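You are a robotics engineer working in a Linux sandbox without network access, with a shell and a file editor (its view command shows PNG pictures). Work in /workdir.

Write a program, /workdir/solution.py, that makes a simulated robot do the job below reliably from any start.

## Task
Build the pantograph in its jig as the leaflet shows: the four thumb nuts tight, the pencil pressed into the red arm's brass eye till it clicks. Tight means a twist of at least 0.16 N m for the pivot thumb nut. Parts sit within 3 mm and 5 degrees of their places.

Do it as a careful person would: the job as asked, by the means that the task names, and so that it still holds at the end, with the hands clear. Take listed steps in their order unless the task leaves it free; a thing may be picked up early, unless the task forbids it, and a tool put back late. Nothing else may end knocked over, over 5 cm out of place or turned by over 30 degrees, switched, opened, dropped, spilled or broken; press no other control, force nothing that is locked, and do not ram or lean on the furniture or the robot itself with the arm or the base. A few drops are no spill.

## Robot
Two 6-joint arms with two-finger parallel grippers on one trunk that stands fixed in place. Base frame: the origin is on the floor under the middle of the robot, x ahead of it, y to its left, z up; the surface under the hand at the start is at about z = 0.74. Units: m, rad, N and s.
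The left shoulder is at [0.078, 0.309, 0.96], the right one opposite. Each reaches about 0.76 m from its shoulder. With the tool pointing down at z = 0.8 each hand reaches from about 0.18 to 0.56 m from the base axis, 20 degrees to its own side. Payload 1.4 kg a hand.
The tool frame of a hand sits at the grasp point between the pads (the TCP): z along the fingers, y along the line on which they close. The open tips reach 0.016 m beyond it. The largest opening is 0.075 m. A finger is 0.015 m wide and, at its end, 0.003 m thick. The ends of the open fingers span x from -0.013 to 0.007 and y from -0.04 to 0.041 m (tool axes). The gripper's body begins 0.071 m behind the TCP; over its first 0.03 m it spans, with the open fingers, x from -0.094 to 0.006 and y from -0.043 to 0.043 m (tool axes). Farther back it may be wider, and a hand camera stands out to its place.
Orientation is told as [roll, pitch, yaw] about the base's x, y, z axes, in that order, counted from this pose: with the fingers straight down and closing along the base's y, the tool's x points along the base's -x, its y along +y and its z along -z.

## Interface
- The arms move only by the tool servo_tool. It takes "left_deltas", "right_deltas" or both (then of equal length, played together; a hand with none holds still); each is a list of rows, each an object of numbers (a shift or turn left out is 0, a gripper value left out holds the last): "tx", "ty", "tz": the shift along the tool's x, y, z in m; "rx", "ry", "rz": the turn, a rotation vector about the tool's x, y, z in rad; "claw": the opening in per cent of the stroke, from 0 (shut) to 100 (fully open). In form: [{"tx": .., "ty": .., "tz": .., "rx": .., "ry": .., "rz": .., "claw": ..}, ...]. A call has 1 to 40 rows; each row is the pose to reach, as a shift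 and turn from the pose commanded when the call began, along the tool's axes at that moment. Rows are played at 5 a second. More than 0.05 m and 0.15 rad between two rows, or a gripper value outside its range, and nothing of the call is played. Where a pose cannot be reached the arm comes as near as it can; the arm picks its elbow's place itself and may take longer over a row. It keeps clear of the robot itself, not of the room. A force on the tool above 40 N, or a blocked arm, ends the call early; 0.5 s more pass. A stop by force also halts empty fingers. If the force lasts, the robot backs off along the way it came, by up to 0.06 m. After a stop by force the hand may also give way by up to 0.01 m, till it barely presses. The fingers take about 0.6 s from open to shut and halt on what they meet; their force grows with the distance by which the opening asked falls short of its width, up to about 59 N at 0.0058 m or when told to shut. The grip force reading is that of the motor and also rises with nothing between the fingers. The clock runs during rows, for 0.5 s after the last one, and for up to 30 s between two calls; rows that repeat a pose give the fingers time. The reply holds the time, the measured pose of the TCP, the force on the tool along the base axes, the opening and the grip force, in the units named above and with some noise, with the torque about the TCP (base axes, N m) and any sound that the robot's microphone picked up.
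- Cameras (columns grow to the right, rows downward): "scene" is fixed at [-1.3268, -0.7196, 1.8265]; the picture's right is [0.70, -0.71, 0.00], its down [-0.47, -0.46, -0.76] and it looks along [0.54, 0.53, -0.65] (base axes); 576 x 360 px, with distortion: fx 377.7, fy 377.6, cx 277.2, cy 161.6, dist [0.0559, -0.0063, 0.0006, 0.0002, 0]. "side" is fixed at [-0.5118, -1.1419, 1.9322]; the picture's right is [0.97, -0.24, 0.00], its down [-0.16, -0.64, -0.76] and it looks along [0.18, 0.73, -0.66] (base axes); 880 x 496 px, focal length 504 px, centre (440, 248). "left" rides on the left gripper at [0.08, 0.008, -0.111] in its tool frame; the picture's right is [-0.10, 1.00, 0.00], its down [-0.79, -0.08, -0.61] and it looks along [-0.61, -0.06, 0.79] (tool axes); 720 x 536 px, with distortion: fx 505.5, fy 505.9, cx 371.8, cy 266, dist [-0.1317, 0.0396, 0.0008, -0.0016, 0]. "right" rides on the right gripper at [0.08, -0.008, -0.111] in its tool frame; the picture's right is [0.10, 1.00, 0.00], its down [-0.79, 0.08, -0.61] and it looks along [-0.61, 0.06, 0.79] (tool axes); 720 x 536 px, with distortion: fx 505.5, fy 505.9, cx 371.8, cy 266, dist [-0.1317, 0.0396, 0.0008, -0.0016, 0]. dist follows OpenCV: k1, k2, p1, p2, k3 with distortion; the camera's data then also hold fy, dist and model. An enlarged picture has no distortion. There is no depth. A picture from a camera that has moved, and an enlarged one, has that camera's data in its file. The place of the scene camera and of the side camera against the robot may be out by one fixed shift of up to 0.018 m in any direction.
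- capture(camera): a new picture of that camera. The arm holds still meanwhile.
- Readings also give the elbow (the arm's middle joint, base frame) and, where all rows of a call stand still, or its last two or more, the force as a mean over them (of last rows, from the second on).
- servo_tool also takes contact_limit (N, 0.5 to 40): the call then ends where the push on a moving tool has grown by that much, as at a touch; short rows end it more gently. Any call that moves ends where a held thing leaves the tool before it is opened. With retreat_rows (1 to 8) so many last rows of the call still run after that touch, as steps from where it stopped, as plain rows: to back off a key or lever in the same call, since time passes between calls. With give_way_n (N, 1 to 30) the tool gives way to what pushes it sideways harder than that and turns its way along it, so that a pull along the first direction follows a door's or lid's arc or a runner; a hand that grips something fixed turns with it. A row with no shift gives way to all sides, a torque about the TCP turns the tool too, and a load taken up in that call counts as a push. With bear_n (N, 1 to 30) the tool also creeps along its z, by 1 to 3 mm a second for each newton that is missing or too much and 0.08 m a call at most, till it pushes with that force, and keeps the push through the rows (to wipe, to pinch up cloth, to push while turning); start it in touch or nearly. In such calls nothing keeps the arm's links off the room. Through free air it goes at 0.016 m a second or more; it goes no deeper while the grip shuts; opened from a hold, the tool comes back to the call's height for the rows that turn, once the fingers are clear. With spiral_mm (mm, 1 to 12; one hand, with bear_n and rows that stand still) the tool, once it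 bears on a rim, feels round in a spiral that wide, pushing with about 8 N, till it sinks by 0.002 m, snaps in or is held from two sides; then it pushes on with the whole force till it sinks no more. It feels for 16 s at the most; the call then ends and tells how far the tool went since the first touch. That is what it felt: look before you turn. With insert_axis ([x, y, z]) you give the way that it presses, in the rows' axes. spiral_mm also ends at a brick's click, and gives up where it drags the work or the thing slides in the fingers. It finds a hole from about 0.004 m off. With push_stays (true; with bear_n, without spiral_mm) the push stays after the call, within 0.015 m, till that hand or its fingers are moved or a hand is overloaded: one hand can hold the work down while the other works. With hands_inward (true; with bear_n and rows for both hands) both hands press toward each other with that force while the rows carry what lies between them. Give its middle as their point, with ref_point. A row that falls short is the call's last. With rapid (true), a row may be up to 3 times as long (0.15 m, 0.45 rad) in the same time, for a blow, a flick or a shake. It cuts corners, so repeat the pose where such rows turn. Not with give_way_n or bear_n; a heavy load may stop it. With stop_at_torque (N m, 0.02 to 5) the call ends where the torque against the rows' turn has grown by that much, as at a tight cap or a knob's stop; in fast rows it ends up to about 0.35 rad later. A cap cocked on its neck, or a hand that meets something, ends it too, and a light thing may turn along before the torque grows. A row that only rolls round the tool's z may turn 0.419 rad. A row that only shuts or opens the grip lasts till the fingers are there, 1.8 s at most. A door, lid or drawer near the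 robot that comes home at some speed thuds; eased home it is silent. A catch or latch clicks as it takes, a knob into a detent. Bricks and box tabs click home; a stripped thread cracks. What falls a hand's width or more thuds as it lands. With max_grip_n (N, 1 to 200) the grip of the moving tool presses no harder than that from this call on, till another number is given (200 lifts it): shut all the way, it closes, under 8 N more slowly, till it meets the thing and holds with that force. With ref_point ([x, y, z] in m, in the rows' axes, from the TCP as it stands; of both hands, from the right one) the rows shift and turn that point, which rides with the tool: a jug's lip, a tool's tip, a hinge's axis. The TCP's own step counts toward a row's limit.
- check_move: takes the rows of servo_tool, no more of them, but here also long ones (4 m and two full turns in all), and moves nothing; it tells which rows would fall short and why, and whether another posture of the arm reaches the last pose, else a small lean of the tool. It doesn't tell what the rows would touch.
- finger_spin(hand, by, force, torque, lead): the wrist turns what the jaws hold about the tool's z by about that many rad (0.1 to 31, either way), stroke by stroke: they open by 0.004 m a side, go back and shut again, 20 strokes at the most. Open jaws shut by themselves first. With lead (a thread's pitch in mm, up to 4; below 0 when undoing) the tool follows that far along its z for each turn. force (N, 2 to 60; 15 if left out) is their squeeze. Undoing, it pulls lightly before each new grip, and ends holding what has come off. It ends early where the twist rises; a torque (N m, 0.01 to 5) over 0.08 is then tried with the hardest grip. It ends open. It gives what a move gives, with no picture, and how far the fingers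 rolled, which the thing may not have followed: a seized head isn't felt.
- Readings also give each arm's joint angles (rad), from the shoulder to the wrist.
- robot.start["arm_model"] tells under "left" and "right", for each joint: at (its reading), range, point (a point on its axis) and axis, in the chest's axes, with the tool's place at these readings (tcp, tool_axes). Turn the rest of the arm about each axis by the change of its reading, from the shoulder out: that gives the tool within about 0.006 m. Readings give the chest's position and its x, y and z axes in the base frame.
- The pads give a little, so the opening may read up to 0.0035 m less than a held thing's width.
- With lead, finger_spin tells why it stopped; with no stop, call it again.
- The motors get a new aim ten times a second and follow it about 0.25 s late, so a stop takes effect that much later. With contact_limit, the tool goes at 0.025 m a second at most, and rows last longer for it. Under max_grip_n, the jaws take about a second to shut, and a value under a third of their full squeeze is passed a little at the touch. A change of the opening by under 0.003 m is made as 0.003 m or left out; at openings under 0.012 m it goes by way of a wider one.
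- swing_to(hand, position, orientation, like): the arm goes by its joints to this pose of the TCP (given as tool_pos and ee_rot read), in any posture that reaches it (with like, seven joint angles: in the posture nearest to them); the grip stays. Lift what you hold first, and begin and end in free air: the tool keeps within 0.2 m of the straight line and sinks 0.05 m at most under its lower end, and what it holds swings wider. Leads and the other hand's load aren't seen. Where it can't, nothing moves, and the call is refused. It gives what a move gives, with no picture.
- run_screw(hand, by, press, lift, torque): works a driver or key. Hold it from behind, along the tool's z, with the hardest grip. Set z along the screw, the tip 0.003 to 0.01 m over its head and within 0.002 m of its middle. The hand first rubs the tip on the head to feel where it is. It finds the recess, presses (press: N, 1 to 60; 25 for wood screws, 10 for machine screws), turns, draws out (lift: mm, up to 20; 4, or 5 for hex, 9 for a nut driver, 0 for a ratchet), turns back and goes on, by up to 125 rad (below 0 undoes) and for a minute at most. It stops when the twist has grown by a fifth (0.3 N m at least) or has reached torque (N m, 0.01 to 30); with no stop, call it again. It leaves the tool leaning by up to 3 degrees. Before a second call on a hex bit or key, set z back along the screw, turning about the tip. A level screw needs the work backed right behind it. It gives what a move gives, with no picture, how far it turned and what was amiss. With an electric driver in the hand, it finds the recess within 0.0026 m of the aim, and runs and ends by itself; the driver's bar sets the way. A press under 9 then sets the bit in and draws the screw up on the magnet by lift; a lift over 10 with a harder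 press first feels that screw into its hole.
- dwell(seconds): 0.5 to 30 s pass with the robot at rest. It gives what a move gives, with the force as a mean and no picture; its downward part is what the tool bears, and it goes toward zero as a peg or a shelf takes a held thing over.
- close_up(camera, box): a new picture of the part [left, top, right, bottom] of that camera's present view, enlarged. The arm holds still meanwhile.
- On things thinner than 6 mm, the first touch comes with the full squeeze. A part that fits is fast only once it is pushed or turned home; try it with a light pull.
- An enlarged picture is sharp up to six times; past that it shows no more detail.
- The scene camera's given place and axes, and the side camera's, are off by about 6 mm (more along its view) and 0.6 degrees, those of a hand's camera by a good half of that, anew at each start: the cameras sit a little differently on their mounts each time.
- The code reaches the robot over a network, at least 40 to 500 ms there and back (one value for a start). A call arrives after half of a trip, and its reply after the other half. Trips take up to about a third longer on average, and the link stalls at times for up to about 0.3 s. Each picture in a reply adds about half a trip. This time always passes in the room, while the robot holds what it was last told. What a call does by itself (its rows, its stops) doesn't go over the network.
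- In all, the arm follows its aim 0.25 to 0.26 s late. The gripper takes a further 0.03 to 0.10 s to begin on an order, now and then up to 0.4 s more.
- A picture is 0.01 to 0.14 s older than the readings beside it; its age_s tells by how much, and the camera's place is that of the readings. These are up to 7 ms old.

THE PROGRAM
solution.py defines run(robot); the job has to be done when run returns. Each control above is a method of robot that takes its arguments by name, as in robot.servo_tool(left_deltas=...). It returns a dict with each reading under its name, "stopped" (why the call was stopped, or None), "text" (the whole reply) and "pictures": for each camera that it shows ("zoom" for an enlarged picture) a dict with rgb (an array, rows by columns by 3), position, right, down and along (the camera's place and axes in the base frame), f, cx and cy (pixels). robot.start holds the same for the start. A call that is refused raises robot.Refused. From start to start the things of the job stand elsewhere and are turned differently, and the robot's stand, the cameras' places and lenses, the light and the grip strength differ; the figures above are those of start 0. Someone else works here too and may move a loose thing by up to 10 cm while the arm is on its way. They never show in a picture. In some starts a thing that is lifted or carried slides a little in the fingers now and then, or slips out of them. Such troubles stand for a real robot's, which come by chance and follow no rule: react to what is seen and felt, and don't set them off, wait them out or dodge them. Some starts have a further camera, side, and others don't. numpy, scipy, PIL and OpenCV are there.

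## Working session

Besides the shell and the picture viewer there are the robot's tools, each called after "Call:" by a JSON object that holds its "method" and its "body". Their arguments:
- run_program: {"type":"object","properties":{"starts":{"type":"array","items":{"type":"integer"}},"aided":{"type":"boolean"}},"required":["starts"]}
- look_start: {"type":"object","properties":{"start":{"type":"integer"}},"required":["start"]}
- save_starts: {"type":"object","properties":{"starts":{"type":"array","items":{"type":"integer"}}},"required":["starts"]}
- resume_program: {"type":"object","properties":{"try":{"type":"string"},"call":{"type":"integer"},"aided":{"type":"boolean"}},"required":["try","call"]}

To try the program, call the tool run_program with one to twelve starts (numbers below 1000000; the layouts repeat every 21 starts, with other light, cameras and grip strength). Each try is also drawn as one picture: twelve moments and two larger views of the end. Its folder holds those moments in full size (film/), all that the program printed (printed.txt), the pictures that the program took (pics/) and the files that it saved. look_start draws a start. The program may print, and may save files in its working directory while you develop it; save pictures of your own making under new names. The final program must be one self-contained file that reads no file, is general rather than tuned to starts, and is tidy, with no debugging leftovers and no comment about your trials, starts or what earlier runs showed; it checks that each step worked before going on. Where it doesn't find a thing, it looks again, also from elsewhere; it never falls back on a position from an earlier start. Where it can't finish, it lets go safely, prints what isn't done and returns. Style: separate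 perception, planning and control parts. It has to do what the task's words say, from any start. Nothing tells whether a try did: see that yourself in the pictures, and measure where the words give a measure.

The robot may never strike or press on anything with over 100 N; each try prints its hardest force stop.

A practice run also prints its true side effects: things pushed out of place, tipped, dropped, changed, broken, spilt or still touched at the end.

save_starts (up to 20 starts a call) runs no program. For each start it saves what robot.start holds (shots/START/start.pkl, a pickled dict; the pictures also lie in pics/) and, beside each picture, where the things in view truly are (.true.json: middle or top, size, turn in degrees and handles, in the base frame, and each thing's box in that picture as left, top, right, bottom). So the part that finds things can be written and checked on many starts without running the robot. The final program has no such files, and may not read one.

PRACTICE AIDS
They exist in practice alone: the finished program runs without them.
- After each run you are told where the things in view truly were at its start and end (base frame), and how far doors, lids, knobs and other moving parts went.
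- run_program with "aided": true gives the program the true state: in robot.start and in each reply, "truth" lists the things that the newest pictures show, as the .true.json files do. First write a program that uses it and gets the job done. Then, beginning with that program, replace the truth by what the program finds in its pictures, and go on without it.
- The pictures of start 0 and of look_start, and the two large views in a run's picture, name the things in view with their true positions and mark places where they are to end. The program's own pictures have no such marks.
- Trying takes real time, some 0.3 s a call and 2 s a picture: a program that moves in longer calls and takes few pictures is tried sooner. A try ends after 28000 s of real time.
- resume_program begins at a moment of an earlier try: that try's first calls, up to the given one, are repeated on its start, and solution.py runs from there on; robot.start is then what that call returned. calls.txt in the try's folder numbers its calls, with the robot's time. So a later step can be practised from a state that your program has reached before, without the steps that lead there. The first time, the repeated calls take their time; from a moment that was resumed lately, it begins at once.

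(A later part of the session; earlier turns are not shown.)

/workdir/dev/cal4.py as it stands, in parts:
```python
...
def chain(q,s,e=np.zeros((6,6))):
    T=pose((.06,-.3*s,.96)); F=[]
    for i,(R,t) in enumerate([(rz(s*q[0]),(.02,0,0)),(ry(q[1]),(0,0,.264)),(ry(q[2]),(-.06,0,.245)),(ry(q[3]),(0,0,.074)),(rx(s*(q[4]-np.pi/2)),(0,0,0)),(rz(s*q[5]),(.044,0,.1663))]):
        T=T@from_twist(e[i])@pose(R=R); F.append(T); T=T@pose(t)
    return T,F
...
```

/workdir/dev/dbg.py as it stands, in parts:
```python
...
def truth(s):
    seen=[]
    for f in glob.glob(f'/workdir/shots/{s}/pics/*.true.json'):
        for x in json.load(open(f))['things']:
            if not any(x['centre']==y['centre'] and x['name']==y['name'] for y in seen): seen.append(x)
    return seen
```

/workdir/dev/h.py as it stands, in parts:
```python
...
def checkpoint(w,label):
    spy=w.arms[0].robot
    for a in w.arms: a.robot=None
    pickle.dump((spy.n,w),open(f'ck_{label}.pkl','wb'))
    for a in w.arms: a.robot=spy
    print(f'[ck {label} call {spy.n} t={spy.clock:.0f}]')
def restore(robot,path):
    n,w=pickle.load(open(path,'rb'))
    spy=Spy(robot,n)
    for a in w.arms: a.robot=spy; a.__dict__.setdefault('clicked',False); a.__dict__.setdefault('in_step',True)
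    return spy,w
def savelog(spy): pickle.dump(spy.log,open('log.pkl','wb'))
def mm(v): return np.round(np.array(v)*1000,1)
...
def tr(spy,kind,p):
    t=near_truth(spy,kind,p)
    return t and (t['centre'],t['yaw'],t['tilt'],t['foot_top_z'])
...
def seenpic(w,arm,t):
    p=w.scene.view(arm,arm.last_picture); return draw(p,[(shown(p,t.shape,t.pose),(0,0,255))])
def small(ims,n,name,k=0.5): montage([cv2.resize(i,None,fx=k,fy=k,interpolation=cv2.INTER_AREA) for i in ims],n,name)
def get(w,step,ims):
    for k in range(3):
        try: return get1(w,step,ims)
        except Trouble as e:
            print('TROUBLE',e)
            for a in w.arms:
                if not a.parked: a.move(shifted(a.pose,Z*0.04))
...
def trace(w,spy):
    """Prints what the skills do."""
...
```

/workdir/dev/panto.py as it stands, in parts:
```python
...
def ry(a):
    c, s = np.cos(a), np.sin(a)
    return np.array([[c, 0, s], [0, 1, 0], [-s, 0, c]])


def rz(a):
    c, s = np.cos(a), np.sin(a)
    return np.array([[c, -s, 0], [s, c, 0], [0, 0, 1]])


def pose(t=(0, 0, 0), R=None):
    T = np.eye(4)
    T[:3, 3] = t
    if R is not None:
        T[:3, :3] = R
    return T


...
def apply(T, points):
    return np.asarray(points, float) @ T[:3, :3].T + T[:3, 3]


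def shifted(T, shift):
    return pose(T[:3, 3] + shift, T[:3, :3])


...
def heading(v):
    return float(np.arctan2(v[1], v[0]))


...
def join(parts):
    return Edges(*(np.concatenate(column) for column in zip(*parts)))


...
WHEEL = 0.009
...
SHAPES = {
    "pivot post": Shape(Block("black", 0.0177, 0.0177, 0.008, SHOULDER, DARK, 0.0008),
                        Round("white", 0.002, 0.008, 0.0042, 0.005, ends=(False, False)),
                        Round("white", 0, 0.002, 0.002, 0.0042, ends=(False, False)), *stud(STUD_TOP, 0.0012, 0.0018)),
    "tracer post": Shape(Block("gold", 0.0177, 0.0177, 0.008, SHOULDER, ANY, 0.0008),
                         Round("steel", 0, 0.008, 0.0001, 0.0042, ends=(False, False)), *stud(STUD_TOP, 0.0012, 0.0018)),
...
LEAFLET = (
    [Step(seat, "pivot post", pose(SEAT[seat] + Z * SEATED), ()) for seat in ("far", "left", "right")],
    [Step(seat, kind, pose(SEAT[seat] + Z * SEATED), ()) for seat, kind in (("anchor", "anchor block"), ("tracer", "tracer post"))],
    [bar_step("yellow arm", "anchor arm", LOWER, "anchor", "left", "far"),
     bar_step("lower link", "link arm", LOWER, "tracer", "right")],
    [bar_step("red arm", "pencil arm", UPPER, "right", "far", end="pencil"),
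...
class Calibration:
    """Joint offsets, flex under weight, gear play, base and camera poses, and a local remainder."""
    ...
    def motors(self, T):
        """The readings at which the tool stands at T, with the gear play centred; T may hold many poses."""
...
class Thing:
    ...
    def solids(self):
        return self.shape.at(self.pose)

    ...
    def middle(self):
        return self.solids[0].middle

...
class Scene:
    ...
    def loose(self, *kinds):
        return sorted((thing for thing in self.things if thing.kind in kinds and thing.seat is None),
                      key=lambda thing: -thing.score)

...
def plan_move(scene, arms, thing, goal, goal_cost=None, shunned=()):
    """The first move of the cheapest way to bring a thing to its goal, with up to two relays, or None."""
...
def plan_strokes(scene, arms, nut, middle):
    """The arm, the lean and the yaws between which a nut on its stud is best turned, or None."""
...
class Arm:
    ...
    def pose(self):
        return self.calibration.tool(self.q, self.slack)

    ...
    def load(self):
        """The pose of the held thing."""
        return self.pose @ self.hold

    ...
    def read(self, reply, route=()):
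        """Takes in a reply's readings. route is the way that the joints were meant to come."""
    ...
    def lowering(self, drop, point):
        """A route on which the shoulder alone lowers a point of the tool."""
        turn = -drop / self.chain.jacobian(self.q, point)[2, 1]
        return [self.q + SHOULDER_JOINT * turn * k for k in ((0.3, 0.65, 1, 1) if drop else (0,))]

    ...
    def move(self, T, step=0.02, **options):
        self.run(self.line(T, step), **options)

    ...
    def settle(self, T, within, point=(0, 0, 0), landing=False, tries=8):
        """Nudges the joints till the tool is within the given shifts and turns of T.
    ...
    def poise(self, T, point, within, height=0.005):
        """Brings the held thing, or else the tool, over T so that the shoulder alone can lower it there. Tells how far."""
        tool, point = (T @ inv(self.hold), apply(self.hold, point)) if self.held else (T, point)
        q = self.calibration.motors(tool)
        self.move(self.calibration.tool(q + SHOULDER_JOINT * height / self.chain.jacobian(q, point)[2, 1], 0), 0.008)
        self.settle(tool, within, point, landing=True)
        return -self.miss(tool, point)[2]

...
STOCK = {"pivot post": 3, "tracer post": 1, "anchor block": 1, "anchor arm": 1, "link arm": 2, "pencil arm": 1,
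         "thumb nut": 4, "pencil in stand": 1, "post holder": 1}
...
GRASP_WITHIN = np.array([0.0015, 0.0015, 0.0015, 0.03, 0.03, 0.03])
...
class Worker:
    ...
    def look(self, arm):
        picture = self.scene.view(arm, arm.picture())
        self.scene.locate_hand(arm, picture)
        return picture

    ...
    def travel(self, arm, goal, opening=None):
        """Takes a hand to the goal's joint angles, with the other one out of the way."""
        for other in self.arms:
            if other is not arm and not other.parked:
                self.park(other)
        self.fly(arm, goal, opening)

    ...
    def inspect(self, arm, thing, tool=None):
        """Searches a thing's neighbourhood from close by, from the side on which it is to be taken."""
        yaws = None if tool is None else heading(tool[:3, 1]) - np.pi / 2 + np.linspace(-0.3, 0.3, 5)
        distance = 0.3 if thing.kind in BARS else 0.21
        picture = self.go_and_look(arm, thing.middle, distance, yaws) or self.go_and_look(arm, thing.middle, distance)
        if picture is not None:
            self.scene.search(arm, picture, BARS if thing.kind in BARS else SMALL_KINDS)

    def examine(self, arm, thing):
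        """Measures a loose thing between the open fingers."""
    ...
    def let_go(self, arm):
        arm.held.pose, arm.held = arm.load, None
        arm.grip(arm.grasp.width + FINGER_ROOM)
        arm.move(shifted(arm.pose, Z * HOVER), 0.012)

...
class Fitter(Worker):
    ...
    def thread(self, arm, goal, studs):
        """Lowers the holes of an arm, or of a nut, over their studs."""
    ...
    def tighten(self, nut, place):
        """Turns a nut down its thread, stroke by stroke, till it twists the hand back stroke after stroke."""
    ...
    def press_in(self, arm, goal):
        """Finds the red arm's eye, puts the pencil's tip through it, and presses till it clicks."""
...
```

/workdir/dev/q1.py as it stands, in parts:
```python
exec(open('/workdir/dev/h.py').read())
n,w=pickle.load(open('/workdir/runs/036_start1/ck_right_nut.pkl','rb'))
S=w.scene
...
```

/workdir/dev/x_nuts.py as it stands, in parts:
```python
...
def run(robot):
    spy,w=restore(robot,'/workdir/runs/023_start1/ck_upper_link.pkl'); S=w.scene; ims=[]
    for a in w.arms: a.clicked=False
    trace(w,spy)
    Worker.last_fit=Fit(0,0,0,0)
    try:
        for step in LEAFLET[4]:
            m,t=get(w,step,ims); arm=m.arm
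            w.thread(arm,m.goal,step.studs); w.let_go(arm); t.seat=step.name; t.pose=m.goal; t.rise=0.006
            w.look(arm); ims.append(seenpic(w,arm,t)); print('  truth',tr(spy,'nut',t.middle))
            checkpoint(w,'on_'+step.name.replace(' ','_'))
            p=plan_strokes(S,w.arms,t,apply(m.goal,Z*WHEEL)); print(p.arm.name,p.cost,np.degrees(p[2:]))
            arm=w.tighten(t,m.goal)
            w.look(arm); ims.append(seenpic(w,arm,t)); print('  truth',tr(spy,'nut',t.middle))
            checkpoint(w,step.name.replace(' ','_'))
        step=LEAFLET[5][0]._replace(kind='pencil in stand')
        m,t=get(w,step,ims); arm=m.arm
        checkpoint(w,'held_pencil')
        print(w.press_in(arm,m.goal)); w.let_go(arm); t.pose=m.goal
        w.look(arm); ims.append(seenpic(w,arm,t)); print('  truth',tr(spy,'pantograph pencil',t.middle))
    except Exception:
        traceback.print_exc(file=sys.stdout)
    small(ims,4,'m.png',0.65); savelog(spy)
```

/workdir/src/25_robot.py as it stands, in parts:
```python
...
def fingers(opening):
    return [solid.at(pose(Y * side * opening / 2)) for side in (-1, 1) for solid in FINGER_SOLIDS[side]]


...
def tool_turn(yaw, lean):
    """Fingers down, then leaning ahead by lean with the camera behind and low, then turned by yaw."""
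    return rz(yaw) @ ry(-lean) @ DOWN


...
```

```bash
cd /workdir; grep -n "tilt" dev/t*.py | head -20; cat > dev/world.py <<'E'
exec(open('/workdir/dev/h.py').read())
JIGS=[(.342,-.02),(.342,.03),(.392,.13),(.392,.08),(.442,-.02),(.342,-.02),(.442,.03),(.342,-.02),(.442,.13),(.342,-.02),(.392,.03),(.342,-.07),(.392,-.02),(.342,.23),(.392,.08),(.442,.13),(.392,.08),(.342,.33),(.392,.08),(.392,-.02),(.392,.03)]
NAMES={'pivot thumb nut':'thumb nut','pantograph pencil':'pencil in stand'}
def world(s,axis=0):
    n,w=pickle.load(open('/workdir/runs/021_start1/ck_prep.pkl','rb')); S=w.scene
    for a in w.arms: a.calibration=Calibration(a.chain,a.calibration.mount)
    S.jig=pose((*JIGS[s],0.76)); S.things=[Thing('post holder',pose((JIGS[s][0]+0.173,JIGS[s][1]-0.335,0.74),rz(np.pi/2)))]
    S.seen_white[:]=False
    for x in truth(s):
        k=NAMES.get(x['name'],x['name'])
        if k not in STOCK or k=='post holder': continue
        R=rz(np.radians(x['yaw']+(axis if x['tilt']>45 else 0)))@ry(np.pi/2*(x['tilt']>45))
        mid=SHAPES['pencil' if k=='pencil in stand' else k].middle
        S.things.append(Thing(k,pose(np.array(x['centre'])-R@mid,R)))
    return w
E
cat > dev/feas.py <<'E'
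exec(open('/workdir/dev/world.py').read())
for s in map(int,sys.argv[1:]):
    w=world(s); S=w.scene; out=[]
    for group in LEAFLET:
        for step in group:
            kind='pencil in stand' if step.kind=='pencil' else step.kind
            goal=S.jig@step.place
            ms=[(plan_move(S,w.arms,t,goal),t) for t in S.loose(kind)]
            if not ms: out.append(f'{step.name}:unseen'); S.things.append(Thing(kind,goal)); S.things[-1].seat=step.name; continue
            m,t=min(ms,key=lambda x:x[0].cost if x[0] else 1e9)
            out.append(f'{step.name[:8]}:'+(f'{m.arm.name[0]}{"" if m.final else "R"}{m.cost:.0f}' if m else f'NONE{np.round(t.middle[:2]*100)}'))
            t.pose=goal; t.seat=step.name
            if kind=='thumb nut':
                p=plan_strokes(S,w.arms,t,apply(t.pose,Z*WHEEL))
                out[-1]+='/'+(f'{p.arm.name[0]}{np.degrees(p.first-p.last):.0f}L{np.degrees(p.lean):.0f}' if p else 'NOSTROKE')
    print(s,' '.join(out),flush=True)
E
(python dev/feas.py 0 1 2 3 4 5 6 7 8 9 10 > /tmp/a.txt 2>&1 &  python dev/feas.py 11 12 13 14 15 16 17 18 19 20 > /tmp/b.txt 2>&1; wait); cat /tmp/a.txt /tmp/b.txt
```

```text
dev/t2.py:7:    if x['tilt']>45: R=rz(np.radians(x['yaw']))@ry(np.radians(x['tilt']))
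dev/t6.py:7:        if x['tilt']<45: continue
dev/t6.py:16:        f=refine(p,sh,g[0][1],4,tilt=.08); print(f.support,rate(p,M,k,f))
0 far:r3 left:r3 right:l3 anchor:r3 tracer:rR9 yellow a:l4 lower li:l4 red arm:lR11 upper li:l3 far nut:r3/r103L35 left nut:r3/l103L10 right nu:r3/r103L0 tracer n:r2/l103L0 pencil:r2
1 far:r3 left:r3 right:r4 anchor:r3 tracer:rR9 yellow a:l4 lower li:l4 red arm:lR11 upper li:l3 far nut:r3/l103L35 left nut:r3/l103L0 right nu:r2/r103L10 tracer n:r7/l103L0 pencil:r2
2 far:l5 left:r4 right:NONE[76. -7.] anchor:l5 tracer:r7 yellow a:l3 lower li:l3 red arm:l5 upper li:l4 far nut:l3/l103L41 left nut:l2/l103L0 right nu:r3/l103L20 tracer n:l3/l103L0 pencil:r2
3 far:r4 left:r4 right:rR8 anchor:l2 tracer:l5 yellow a:l4 lower li:l4 red arm:l6 upper li:l3 far nut:l3/l103L46 left nut:l3/l103L10 right nu:r2/r103L28 tracer n:r3/l103L0 pencil:r2
4 far:r4 left:r3 right:r4 anchor:NONE[ 81. -27.] tracer:r8 yellow a:l5 lower li:l3 red arm:lR12 upper li:l4 far nut:r4/r57L50 left nut:r3/l103L28 right nu:r3/r103L20 tracer n:r6/r103L10 pencil:r2
5 far:r3 left:r3 right:r2 anchor:r3 tracer:rR9 yellow a:l4 lower li:l4 red arm:lR11 upper li:l4 far nut:r3/r103L35 left nut:l3/l103L10 right nu:r2/r103L0 tracer n:r3/l103L0 pencil:r2
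6 far:l4 left:r4 right:NONE[74. -5.] anchor:r5 tracer:rR10 yellow a:l4 lower li:l3 red arm:lR12 upper li:l4 far nut:l4/l57L50 left nut:r3/l103L20 right nu:r2/r103L28 tracer n:r3/l103L10 pencil:r2
7 far:r3 left:r3 right:r3 anchor:r3 tracer:NONE[ 69. -35.] yellow a:l4 lower li:l4 red arm:lR11 upper li:l3 far nut:r3/r103L35 left nut:r3/l103L10 right nu:r2/r103L0 tracer n:r2/l103L0 pencil:r2
8 far:l3 left:l4 right:NONE[75. 10.] anchor:l2 tracer:rR8 yellow a:l3 lower li:l4 red arm:l7 upper li:l4 far nut:l3/l86L46 left nut:rR11/l103L20 right nu:NONE[ 75. -30.]/l103L35 tracer nut:unseen pencil:r2
9 far:r3 left:r3 right:r3 anchor:r4 tracer:NONE[ 63. -11.] yellow a:l4 lower li:l4 red arm:lR11 upper li:l4 far nut:r3/r103L35 left nut:r2/l103L10 right nu:r2/r103L0 tracer n:r2/l103L0 pencil:r2
10 far:r4 left:r3 right:NONE[ 78. -37.] anchor:r4 tracer:NONE[70.  5.] yellow a:l4 lower li:l3 red arm:lR11 upper li:l3 far nut:l3/l86L46 left nut:r3/l103L10 right nu:r3/r103L20 tracer n:l3/l103L0 pencil:r2
11 far:r3 left:r3 right:r3 anchor:r2 tracer:rR8 yellow a:l4 lower li:l4 red arm:lR10 upper li:l3 far nut:r3/r103L28 left nut:r3/l103L10 right nu:r3/r103L0 tracer n:r3/r103L0 pencil:r2
12 far:r3 left:r3 right:r6 anchor:l2 tracer:rR8 yellow a:l4 lower li:l4 red arm:lR11 upper li:l4 far nut:r3/r86L46 left nut:r3/l103L20 right nu:r2/r103L10 tracer n:r5/r103L0 pencil:r2
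13 far:l2 left:l2 right:l2 anchor:l2 tracer:l9 yellow a:l4 lower li:l4 red arm:l4 upper li:l4 far nut:l2/l103L20 left nut:l2/l103L0 right nu:l3/l103L0 tracer n:r3/l103L0 pencil:r2
14 far:r4 left:r4 right:rR8 anchor:r4 tracer:rR8 yellow a:l3 lower li:l4 red arm:l6 upper li:l4 far nut:l3/l103L46 left nut:r3/l103L10 right nu:r2/r103L28 tracer n:r2/l103L0 pencil:r2
15 far:l3 left:l3 right:r3 anchor:l2 tracer:rR9 yellow a:l4 lower li:l4 red arm:l5 upper li:l3 far nut:l3/l86L46 left nut:l3/l103L20 right nu:r3/l103L35 tracer n:r3/l103L0 pencil:r2
16 far:l3 left:l4 right:r4 anchor:l2 tracer:rR8 yellow a:l4 lower li:l3 red arm:l6 upper li:l3 far nut:l3/l103L46 left nut:r3/l103L10 right nu:r2/r103L28 tracer n:r2/l103L0 pencil:r2
17 far:l2 left:l5 right:NONE[63. 38.] anchor:l2 tracer:lR8 yellow a:l4 lower li:l4 red arm:l4 upper li:l3 far nut:l2/l103L20 left nut:l2/l103L0 right nu:l3/l103L0 tracer n:l3/l103L0 pencil:l2
18 far:l4 left:r4 right:rR9 anchor:l2 tracer:rR9 yellow a:l4 lower li:l4 red arm:l6 upper li:l4 far nut:l3/l103L46 left nut:r3/l103L10 right nu:r2/r103L28 tracer n:r2/l103L0 pencil:r2
19 far:r3 left:r3 right:rR8 anchor:r5 tracer:rR8 yellow a:l4 lower li:l4 red arm:lR11 upper li:l3 far nut:r3/r86L46 left nut:r3/l103L20 right nu:r2/r103L10 tracer n:r4/r103L0 pencil:r2
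20 far:r4 left:r3 right:r3 anchor:r3 tracer:r7 yellow a:l4 lower li:l3 red arm:lR11 upper li:l4 far nut:l3/l86L46 left nut:r3/l103L10 right nu:r3/r103L20 tracer n:r3/l103L0 pencil:r2
```

```bash
cd /workdir; cat > solution.py <<'E'
exec(open('/workdir/dev/h.py').read())
def run(robot):
    spy,w=restore(robot,'/workdir/runs/036_start1/ck_right_nut.pkl'); S=w.scene; ims=[]
    trace(w,spy)
    try:
        for step in LEAFLET[4][3:]:
            m,t=get(w,step,ims); arm=m.arm
            w.thread(arm,m.goal,step.studs); w.let_go(arm); t.seat=step.name; t.pose=m.goal; t.rise=0.006
            w.look(arm); ims.append(seenpic(w,arm,t)); print('  truth',tr(spy,'nut',t.middle))
            checkpoint(w,'on_'+step.name.replace(' ','_'))
            p=plan_strokes(S,w.arms,t,apply(m.goal,Z*WHEEL)); print(p.arm.name,p.cost,np.degrees(p[2:]))
            arm=w.tighten(t,m.goal)
            w.look(arm); ims.append(seenpic(w,arm,t)); print('  truth',tr(spy,'nut',t.middle))
            checkpoint(w,step.name.replace(' ','_'))
        step=LEAFLET[5][0]._replace(kind='pencil in stand')
        m,t=get(w,step,ims); arm=m.arm
        checkpoint(w,'held_pencil')
        print(w.press_in(arm,m.goal)); w.let_go(arm); t.pose=m.goal
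        w.look(arm); ims.append(seenpic(w,arm,t)); print('  truth',tr(spy,'pantograph pencil',t.middle))
    except Exception:
        traceback.print_exc(file=sys.stdout)
    small(ims,4,'m.png',0.65); savelog(spy)
E
```

```text
(no output)
```

Call:
{"method": "resume_program", "body": {"try": "runs/036_start1", "call": 746, "aided": true}}

```text
start 1: the program crashed; ended at 1449 s after 0 calls; force stops 0; side effects: none; picture: runs/038_start1/film.png
truly, at the start (base frame, m): pivot post middle [0.662, -0.073, 0.767], turned -110.0 degrees; tracer post middle [0.331, -0.348, 0.749], turned 130.0 degrees; pivot post middle [0.404, -0.282, 0.767], turned -15.0 degrees; pivot post middle [0.644, -0.43, 0.767], turned -164.0 degrees; anchor block middle [0.619, -0.208, 0.763], turned -94.0 degrees; anchor arm middle [0.414, 0.329, 0.759], turned 166.0 degrees; link arm middle [0.424, 0.368, 0.759], turned 166.0 degrees; pencil arm middle [0.433, 0.407, 0.759], turned 166.0 degrees; link arm middle [0.442, 0.446, 0.759], turned 166.0 degrees; pivot thumb nut middle [0.371, -0.326, 0.747], turned 71.0 degrees; pivot thumb nut middle [0.301, -0.415, 0.747], turned -74.0 degrees; pivot thumb nut middle [0.51, -0.214, 0.747], turned 128.0 degrees; pivot thumb nut middle [0.734, -0.313, 0.747], turned -58.0 degrees; pantograph pencil middle [0.457, -0.427, 0.783], turned -82.0 degrees; arm rest middle [0.428, 0.388, 0.748], turned -104.0 degrees; post holder middle [0.515, -0.305, 0.749], turned -90.0 degrees
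truly, at the end (base frame, m): pivot post middle [0.45, -0.06, 0.771], turned -92.0 degrees; pivot post middle [0.557, 0.03, 0.771], turned -2.0 degrees; anchor block middle [0.343, 0.21, 0.767], turned 0.0 degrees; anchor arm middle [0.45, 0.12, 0.777], turned 140.0 degrees; link arm middle [0.396, -0.015, 0.777], turned 140.0 degrees; pencil arm middle [0.449, -0.06, 0.783], turned -140.0 degrees; link arm middle [0.396, 0.075, 0.783], turned -140.0 degrees; pivot thumb nut middle [0.557, 0.03, 0.793], turned 15.0 degrees; pivot thumb nut middle [0.45, 0.12, 0.793], turned -29.0 degrees; pivot thumb nut middle [0.45, -0.06, 0.793], turned 25.0 degrees; pivot thumb nut middle [0.734, -0.313, 0.747], turned -58.0 degrees; pantograph pencil middle [0.457, -0.427, 0.783], turned -82.0 degrees; post holder middle [0.515, -0.305, 0.749], turned -90.0 degrees; side upright middle [0.46, 0.635, 0.845], turned -90.0 degrees; brass thumb nut middle [0.355, 0.61, 0.747], turned -90.0 degrees; arm rest middle [0.427, 0.388, 0.748], turned -103.0 degrees
Traceback (most recent call last):
  File "solution.py", line 7, in run
    m,t=get(w,step,ims); arm=m.arm
        ~~~^^^^^^^^^^^^
  File "<string>", line 58, in get
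  File "<string>", line 66, in get1
  File "<string>", line 48, in choose
ValueError: min() iterable argument is empty
Traceback (most recent call last):
  File "solution.py", line 22, in run
    small(ims,4,'m.png',0.65); savelog(spy)
    ~~~~~^^^^^^^^^^^^^^^^^^^^
  File "<string>", line 55, in small
  File "<string>", line 18, in montage
ValueError: max() iterable argument is empty
```

```bash
cd /workdir; cat > solution.py <<'E'
exec(open('/workdir/dev/h.py').read())
def run(robot):
    spy,w=restore(robot,'/workdir/runs/021_start1/ck_prep.pkl'); S=w.scene; arm=w.arms[0]; ims=[]
    try:
        nuts=sorted(S.loose('thumb nut'),key=lambda t:-t.middle[0])
        for t,lean,spin,force,way,name in ((nuts[0],52,0,3,(-0.03,0,0),'nut'),(nuts[0],55,45,3,(0,-0.04,0),'nut'),(S.loose('tracer post')[0],50,0,2,(0.03,0,0),'tracer'),(S.loose('tracer post')[0],55,50,4,(0,0.03,0),'tracer')):
            w.inspect(arm,t); way=np.array(way)
            top=np.r_[t.middle[:2],t.solids[0].corners[:,2].max()]
            R=tool_turn(heading(top-arm.chain.shoulder),np.radians(lean))@rz(np.radians(spin))
            tips=np.vstack([s.corners for s in fingers(0)]); tips=tips[tips[:,2]>0]; low=tips[(tips@R[2]).argmin()]*(1,spin!=0,1)
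            T=pose(top-R@low,R); print(name,'before',tr(spy,name,top),mm(top),np.round(arm.calibration.motors(T),2))
            w.travel(arm,arm.calibration.motors(shifted(T,Z*0.04)),0.0); w.look(arm)
            arm.settle(shifted(T,Z*0.015),GRASP_WITHIN*2,low)
            drop=arm.poise(T,low,GRASP_WITHIN,0.006)
            route=arm.lowering(drop,low); forces=[0*Z]*4
            route+=[route[-1]]*2+[arm.calibration.motors(shifted(T,way*k)) for k in np.linspace(0,1,11)[1:]]; forces+=[-Z*force]*12
            arm.run(route,forces=forces,point=low); print('  at',mm(apply(arm.pose,low)-top),spy.log[-1][3]['right_contact_force'])
            arm.move(shifted(arm.pose,Z*0.04),0.01); w.look(arm); ims.append(seenpic(w,arm,t))
            print('  after',tr(spy,name,top)); t.pose=shifted(t.pose,way); t.score=0
    except Exception:
        traceback.print_exc(file=sys.stdout)
    small(ims,4,'m.png',0.5)
E
```

```text
(no output)
```

Call:
{"method": "resume_program", "body": {"try": "runs/021_start1", "call": 44, "aided": true}}

```text
start 1: the program ran to its end; ended at 185 s after 62 calls; force stops 0; side effects: none; picture: runs/039_start1/film.png
truly, at the start (base frame, m): pivot post middle [0.662, -0.073, 0.767], turned -110.0 degrees; tracer post middle [0.331, -0.348, 0.749], turned 130.0 degrees; pivot post middle [0.404, -0.282, 0.767], turned -15.0 degrees; pivot post middle [0.644, -0.43, 0.767], turned -164.0 degrees; anchor block middle [0.619, -0.208, 0.763], turned -94.0 degrees; anchor arm middle [0.414, 0.329, 0.759], turned 166.0 degrees; link arm middle [0.424, 0.368, 0.759], turned 166.0 degrees; pencil arm middle [0.433, 0.407, 0.759], turned 166.0 degrees; link arm middle [0.442, 0.446, 0.759], turned 166.0 degrees; pivot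 thumb nut middle [0.371, -0.326, 0.747], turned 71.0 degrees; pivot thumb nut middle [0.301, -0.415, 0.747], turned -74.0 degrees; pivot thumb nut middle [0.51, -0.214, 0.747], turned 128.0 degrees; pivot thumb nut middle [0.734, -0.313, 0.747], turned -58.0 degrees; pantograph pencil middle [0.457, -0.427, 0.783], turned -82.0 degrees; arm rest middle [0.428, 0.388, 0.748], turned -104.0 degrees; post holder middle [0.515, -0.305, 0.749], turned -90.0 degrees
truly, at the end (base frame, m): pivot post middle [0.662, -0.073, 0.767], turned -110.0 degrees; tracer post middle [0.33, -0.346, 0.749], turned -179.0 degrees; pivot post middle [0.404, -0.282, 0.767], turned -15.0 degrees; pivot post middle [0.644, -0.43, 0.767], turned -164.0 degrees; anchor block middle [0.619, -0.208, 0.763], turned -94.0 degrees; anchor arm middle [0.414, 0.329, 0.759], turned 166.0 degrees; link arm middle [0.424, 0.368, 0.759], turned 166.0 degrees; pencil arm middle [0.433, 0.407, 0.759], turned 166.0 degrees; link arm middle [0.442, 0.446, 0.759], turned 166.0 degrees; pivot thumb nut middle [0.371, -0.326, 0.747], turned 71.0 degrees; pivot thumb nut middle [0.301, -0.415, 0.747], turned -74.0 degrees; pivot thumb nut middle [0.51, -0.214, 0.747], turned 128.0 degrees; pivot thumb nut middle [0.733, -0.313, 0.747], turned -58.0 degrees; pantograph pencil middle [0.457, -0.427, 0.783], turned -82.0 degrees; pencil stand middle [0.457, -0.427, 0.762], turned -82.0 degrees; post holder middle [0.499, -0.305, 0.749], turned -90.0 degrees
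nut before ([0.734, -0.313, 0.747], -58.0, 0, [0.74, 0.754]) [ 726.1 -305.2  754.2] [-0.   1.3  0.9  0.1  1.6 -0. ]
  at [-37.5   0.9 -10.8] [7.2, 0.2, 1.2]
  after ([0.733, -0.313, 0.747], -58.0, 0, [0.74, 0.754])
nut before ([0.733, -0.313, 0.747], -58.0, 0, [0.74, 0.754]) [ 696.1 -305.2  754.2] [-0.1  1.1  1.3 -0.2  1.5  0.7]
  at [-11.7 -22.  -15.8] [-5.3, 2.4, 4.5]
  after ([0.733, -0.313, 0.747], -58.0, 0, [0.74, 0.754])
tracer before ([0.331, -0.348, 0.749], 130.0, 90, [0.74, 0.758]) [ 323.9 -338.6  758. ] [-0.2  0.3  3.  -1.   1.6 -0. ]
  at [1.5 1.6 1.4] [-2.2, -0.7, 1.3]
  after ([0.331, -0.348, 0.749], -177.0, 90, [0.74, 0.758])
tracer before ([0.331, -0.348, 0.749], 174.0, 90, [0.74, 0.758]) [ 353.9 -338.6  758. ] [-0.4  0.6  3.  -1.3  1.4  0.7]
  at [-14.5  31.5 -14.6] [-0.3, -1.4, 1.1]
  after ([0.33, -0.346, 0.749], -179.0, 90, [0.74, 0.758])
```

View /workdir/runs/039_start1/m.png

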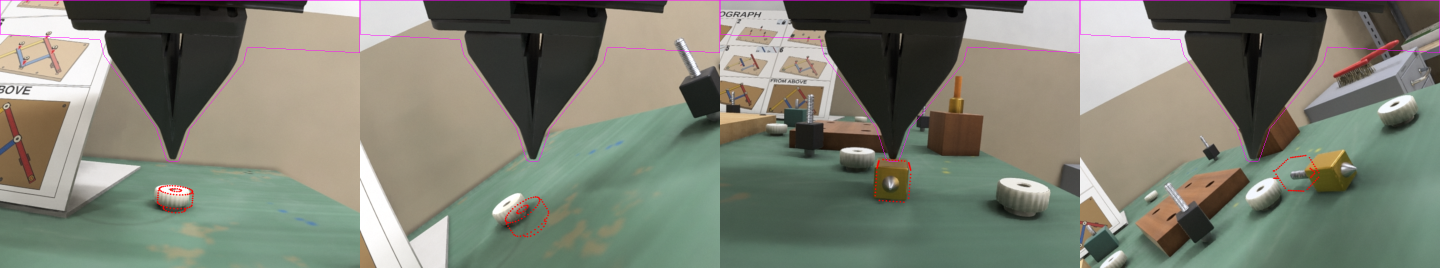

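```bash
cd /workdir; cat > solution.py <<'E'
exec(open('/workdir/dev/h.py').read())
def run(robot):
    spy,w=restore(robot,'/workdir/runs/021_start1/ck_prep.pkl'); S=w.scene; arm=w.arms[0]; ims=[]
    try:
        nuts=sorted(S.loose('thumb nut'),key=lambda t:-t.middle[0]); tc=S.loose('tracer post')[0]
        for t,lean,spin,force,way,name in ((nuts[1],30,0,4,(-0.03,0,0),'nut'),(nuts[1],50,50,4,(-0.03,0,0),'nut'),(tc,35,0,4,(-0.02,0,0),'tracer'),(nuts[0],58,55,4,(-0.0,-0.04,0),'nut')):
            t.score=0; w.inspect(arm,t); way=np.array(way)
            top=np.r_[t.middle[:2],t.solids[0].corners[:,2].max()]
            R=tool_turn(heading(top-arm.chain.shoulder),np.radians(lean))@rz(np.radians(spin))
            tips=np.vstack([s.corners for s in fingers(0)]); tips=tips[tips[:,2]>0]; low=tips[(tips@R[2]).argmin()]*(1,spin!=0,1)
            T=pose(top-R@low,R); print(name,'before',tr(spy,name,top),mm(top),np.round(arm.calibration.motors(T),2))
            w.travel(arm,arm.calibration.motors(shifted(T,Z*0.04)),0.0); w.examine(arm,t)
            top=np.r_[t.middle[:2],t.solids[0].corners[:,2].max()]; T=pose(top-R@low,R); print(mm(top))
            arm.settle(shifted(T,Z*0.015),GRASP_WITHIN*2,low)
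            drop=arm.poise(T,low,GRASP_WITHIN,0.006)
            route=arm.lowering(drop,low); forces=[0*Z]*4
            arm.run(route+[route[-1]]*2,forces=forces+[-Z*force]*2,point=low); print('  on',mm(apply(arm.pose,low)-top),spy.log[-1][3]['right_contact_force'])
            w.look(arm); ims.append(seenpic(w,arm,t))
            route=[arm.calibration.motors(shifted(T,way*k)) for k in np.linspace(0,1,11)[1:]]
            arm.run(route,forces=[-Z*force]*10,point=low); print('  at',mm(apply(arm.pose,low)-top),spy.log[-1][3]['right_contact_force'])
            w.look(arm); ims.append(seenpic(w,arm,t))
            arm.move(shifted(arm.pose,Z*0.04),0.01)
            print('  after',tr(spy,name,top)); t.pose=shifted(t.pose,way*0.5)
    except Exception:
        traceback.print_exc(file=sys.stdout)
    small(ims,4,'m.png',0.5)
E
```

```text
(no output)
```

Call:
{"method": "resume_program", "body": {"try": "runs/021_start1", "call": 44, "aided": true}}

```text
start 1: the program ran to its end; ended at 177 s after 58 calls; force stops 0; side effects: none; picture: runs/040_start1/film.png
truly, at the start (base frame, m): pivot post middle [0.662, -0.073, 0.767], turned -110.0 degrees; tracer post middle [0.331, -0.348, 0.749], turned 130.0 degrees; pivot post middle [0.404, -0.282, 0.767], turned -15.0 degrees; pivot post middle [0.644, -0.43, 0.767], turned -164.0 degrees; anchor block middle [0.619, -0.208, 0.763], turned -94.0 degrees; anchor arm middle [0.414, 0.329, 0.759], turned 166.0 degrees; link arm middle [0.424, 0.368, 0.759], turned 166.0 degrees; pencil arm middle [0.433, 0.407, 0.759], turned 166.0 degrees; link arm middle [0.442, 0.446, 0.759], turned 166.0 degrees; pivot thumb nut middle [0.371, -0.326, 0.747], turned 71.0 degrees; pivot thumb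 nut middle [0.301, -0.415, 0.747], turned -74.0 degrees; pivot thumb nut middle [0.51, -0.214, 0.747], turned 128.0 degrees; pivot thumb nut middle [0.734, -0.313, 0.747], turned -58.0 degrees; pantograph pencil middle [0.457, -0.427, 0.783], turned -82.0 degrees; arm rest middle [0.428, 0.388, 0.748], turned -104.0 degrees; post holder middle [0.515, -0.305, 0.749], turned -90.0 degrees
truly, at the end (base frame, m): pivot post middle [0.662, -0.073, 0.767], turned -110.0 degrees; tracer post middle [0.331, -0.348, 0.749], turned 174.0 degrees; pivot post middle [0.404, -0.282, 0.767], turned -15.0 degrees; pivot post middle [0.644, -0.43, 0.767], turned -164.0 degrees; anchor block middle [0.619, -0.208, 0.763], turned -94.0 degrees; anchor arm middle [0.414, 0.329, 0.759], turned 166.0 degrees; link arm middle [0.424, 0.368, 0.759], turned 166.0 degrees; pencil arm middle [0.433, 0.407, 0.759], turned 166.0 degrees; link arm middle [0.442, 0.446, 0.759], turned 166.0 degrees; pivot thumb nut middle [0.371, -0.326, 0.747], turned 71.0 degrees; pivot thumb nut middle [0.301, -0.415, 0.747], turned -74.0 degrees; pivot thumb nut middle [0.456, -0.217, 0.747], turned 127.0 degrees; pivot thumb nut middle [0.734, -0.328, 0.747], turned -53.0 degrees; pantograph pencil middle [0.457, -0.427, 0.783], turned -82.0 degrees; post holder middle [0.515, -0.305, 0.749], turned -90.0 degrees; pencil stand middle [0.457, -0.427, 0.762], turned -82.0 degrees
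nut before ([0.51, -0.214, 0.747], 128.0, 0, [0.74, 0.754]) [ 510.1 -204.2  754.2] [ 0.2  0.7  1.8  0.1  1.6 -0. ]
[ 508.7 -204.9  755. ]
  on [ 0.5 -0.3  0.7] [-2.4, 0.1, 6.5]
  at [-25.6  -0.8  -0.8] [2.7, -1.0, 0.4]
  after ([0.485, -0.214, 0.747], 129.0, 0, [0.74, 0.754])
nut before ([0.485, -0.214, 0.747], 129.0, 0, [0.74, 0.754]) [ 485.4 -204.8  754.2] [ 0.1  0.6  2.4 -0.7  1.5  0.8]
[ 484.8 -204.7  754.2]
  on [ 0.1 -1.1 -0.3] [0.1, -0.3, 5.6]
  at [-30.5  -0.9  -0.1] [3.4, -0.2, 1.4]
  after ([0.456, -0.217, 0.747], 127.0, 0, [0.74, 0.754])
tracer before ([0.331, -0.348, 0.749], 130.0, 90, [0.74, 0.758]) [ 323.6 -338.1  758.8] [-0.2  0.2  2.8 -0.3  1.6 -0. ]
[ 322.1 -337.1  759.3]
  on [ 0.4 -0.   1.2] [-0.7, 0.3, 4.7]
  at [ 0.3 -1.   1.5] [-0.6, -0.3, 5.0]
  after ([0.331, -0.348, 0.749], 174.0, 90, [0.74, 0.758])
nut before ([0.734, -0.313, 0.747], -58.0, 0, [0.74, 0.754]) [ 725.1 -302.3  754. ] [-0.1  1.2  1.2 -0.2  1.5  0.9]
[ 728.5 -303.1  751.5]
  on [-1.  -0.9 -2. ] [-3.3, 0.3, 6.4]
  at [ -1.1 -37.6  -2.2] [-4.6, 0.5, 5.6]
  after ([0.734, -0.328, 0.747], -53.0, 0, [0.74, 0.754])
```

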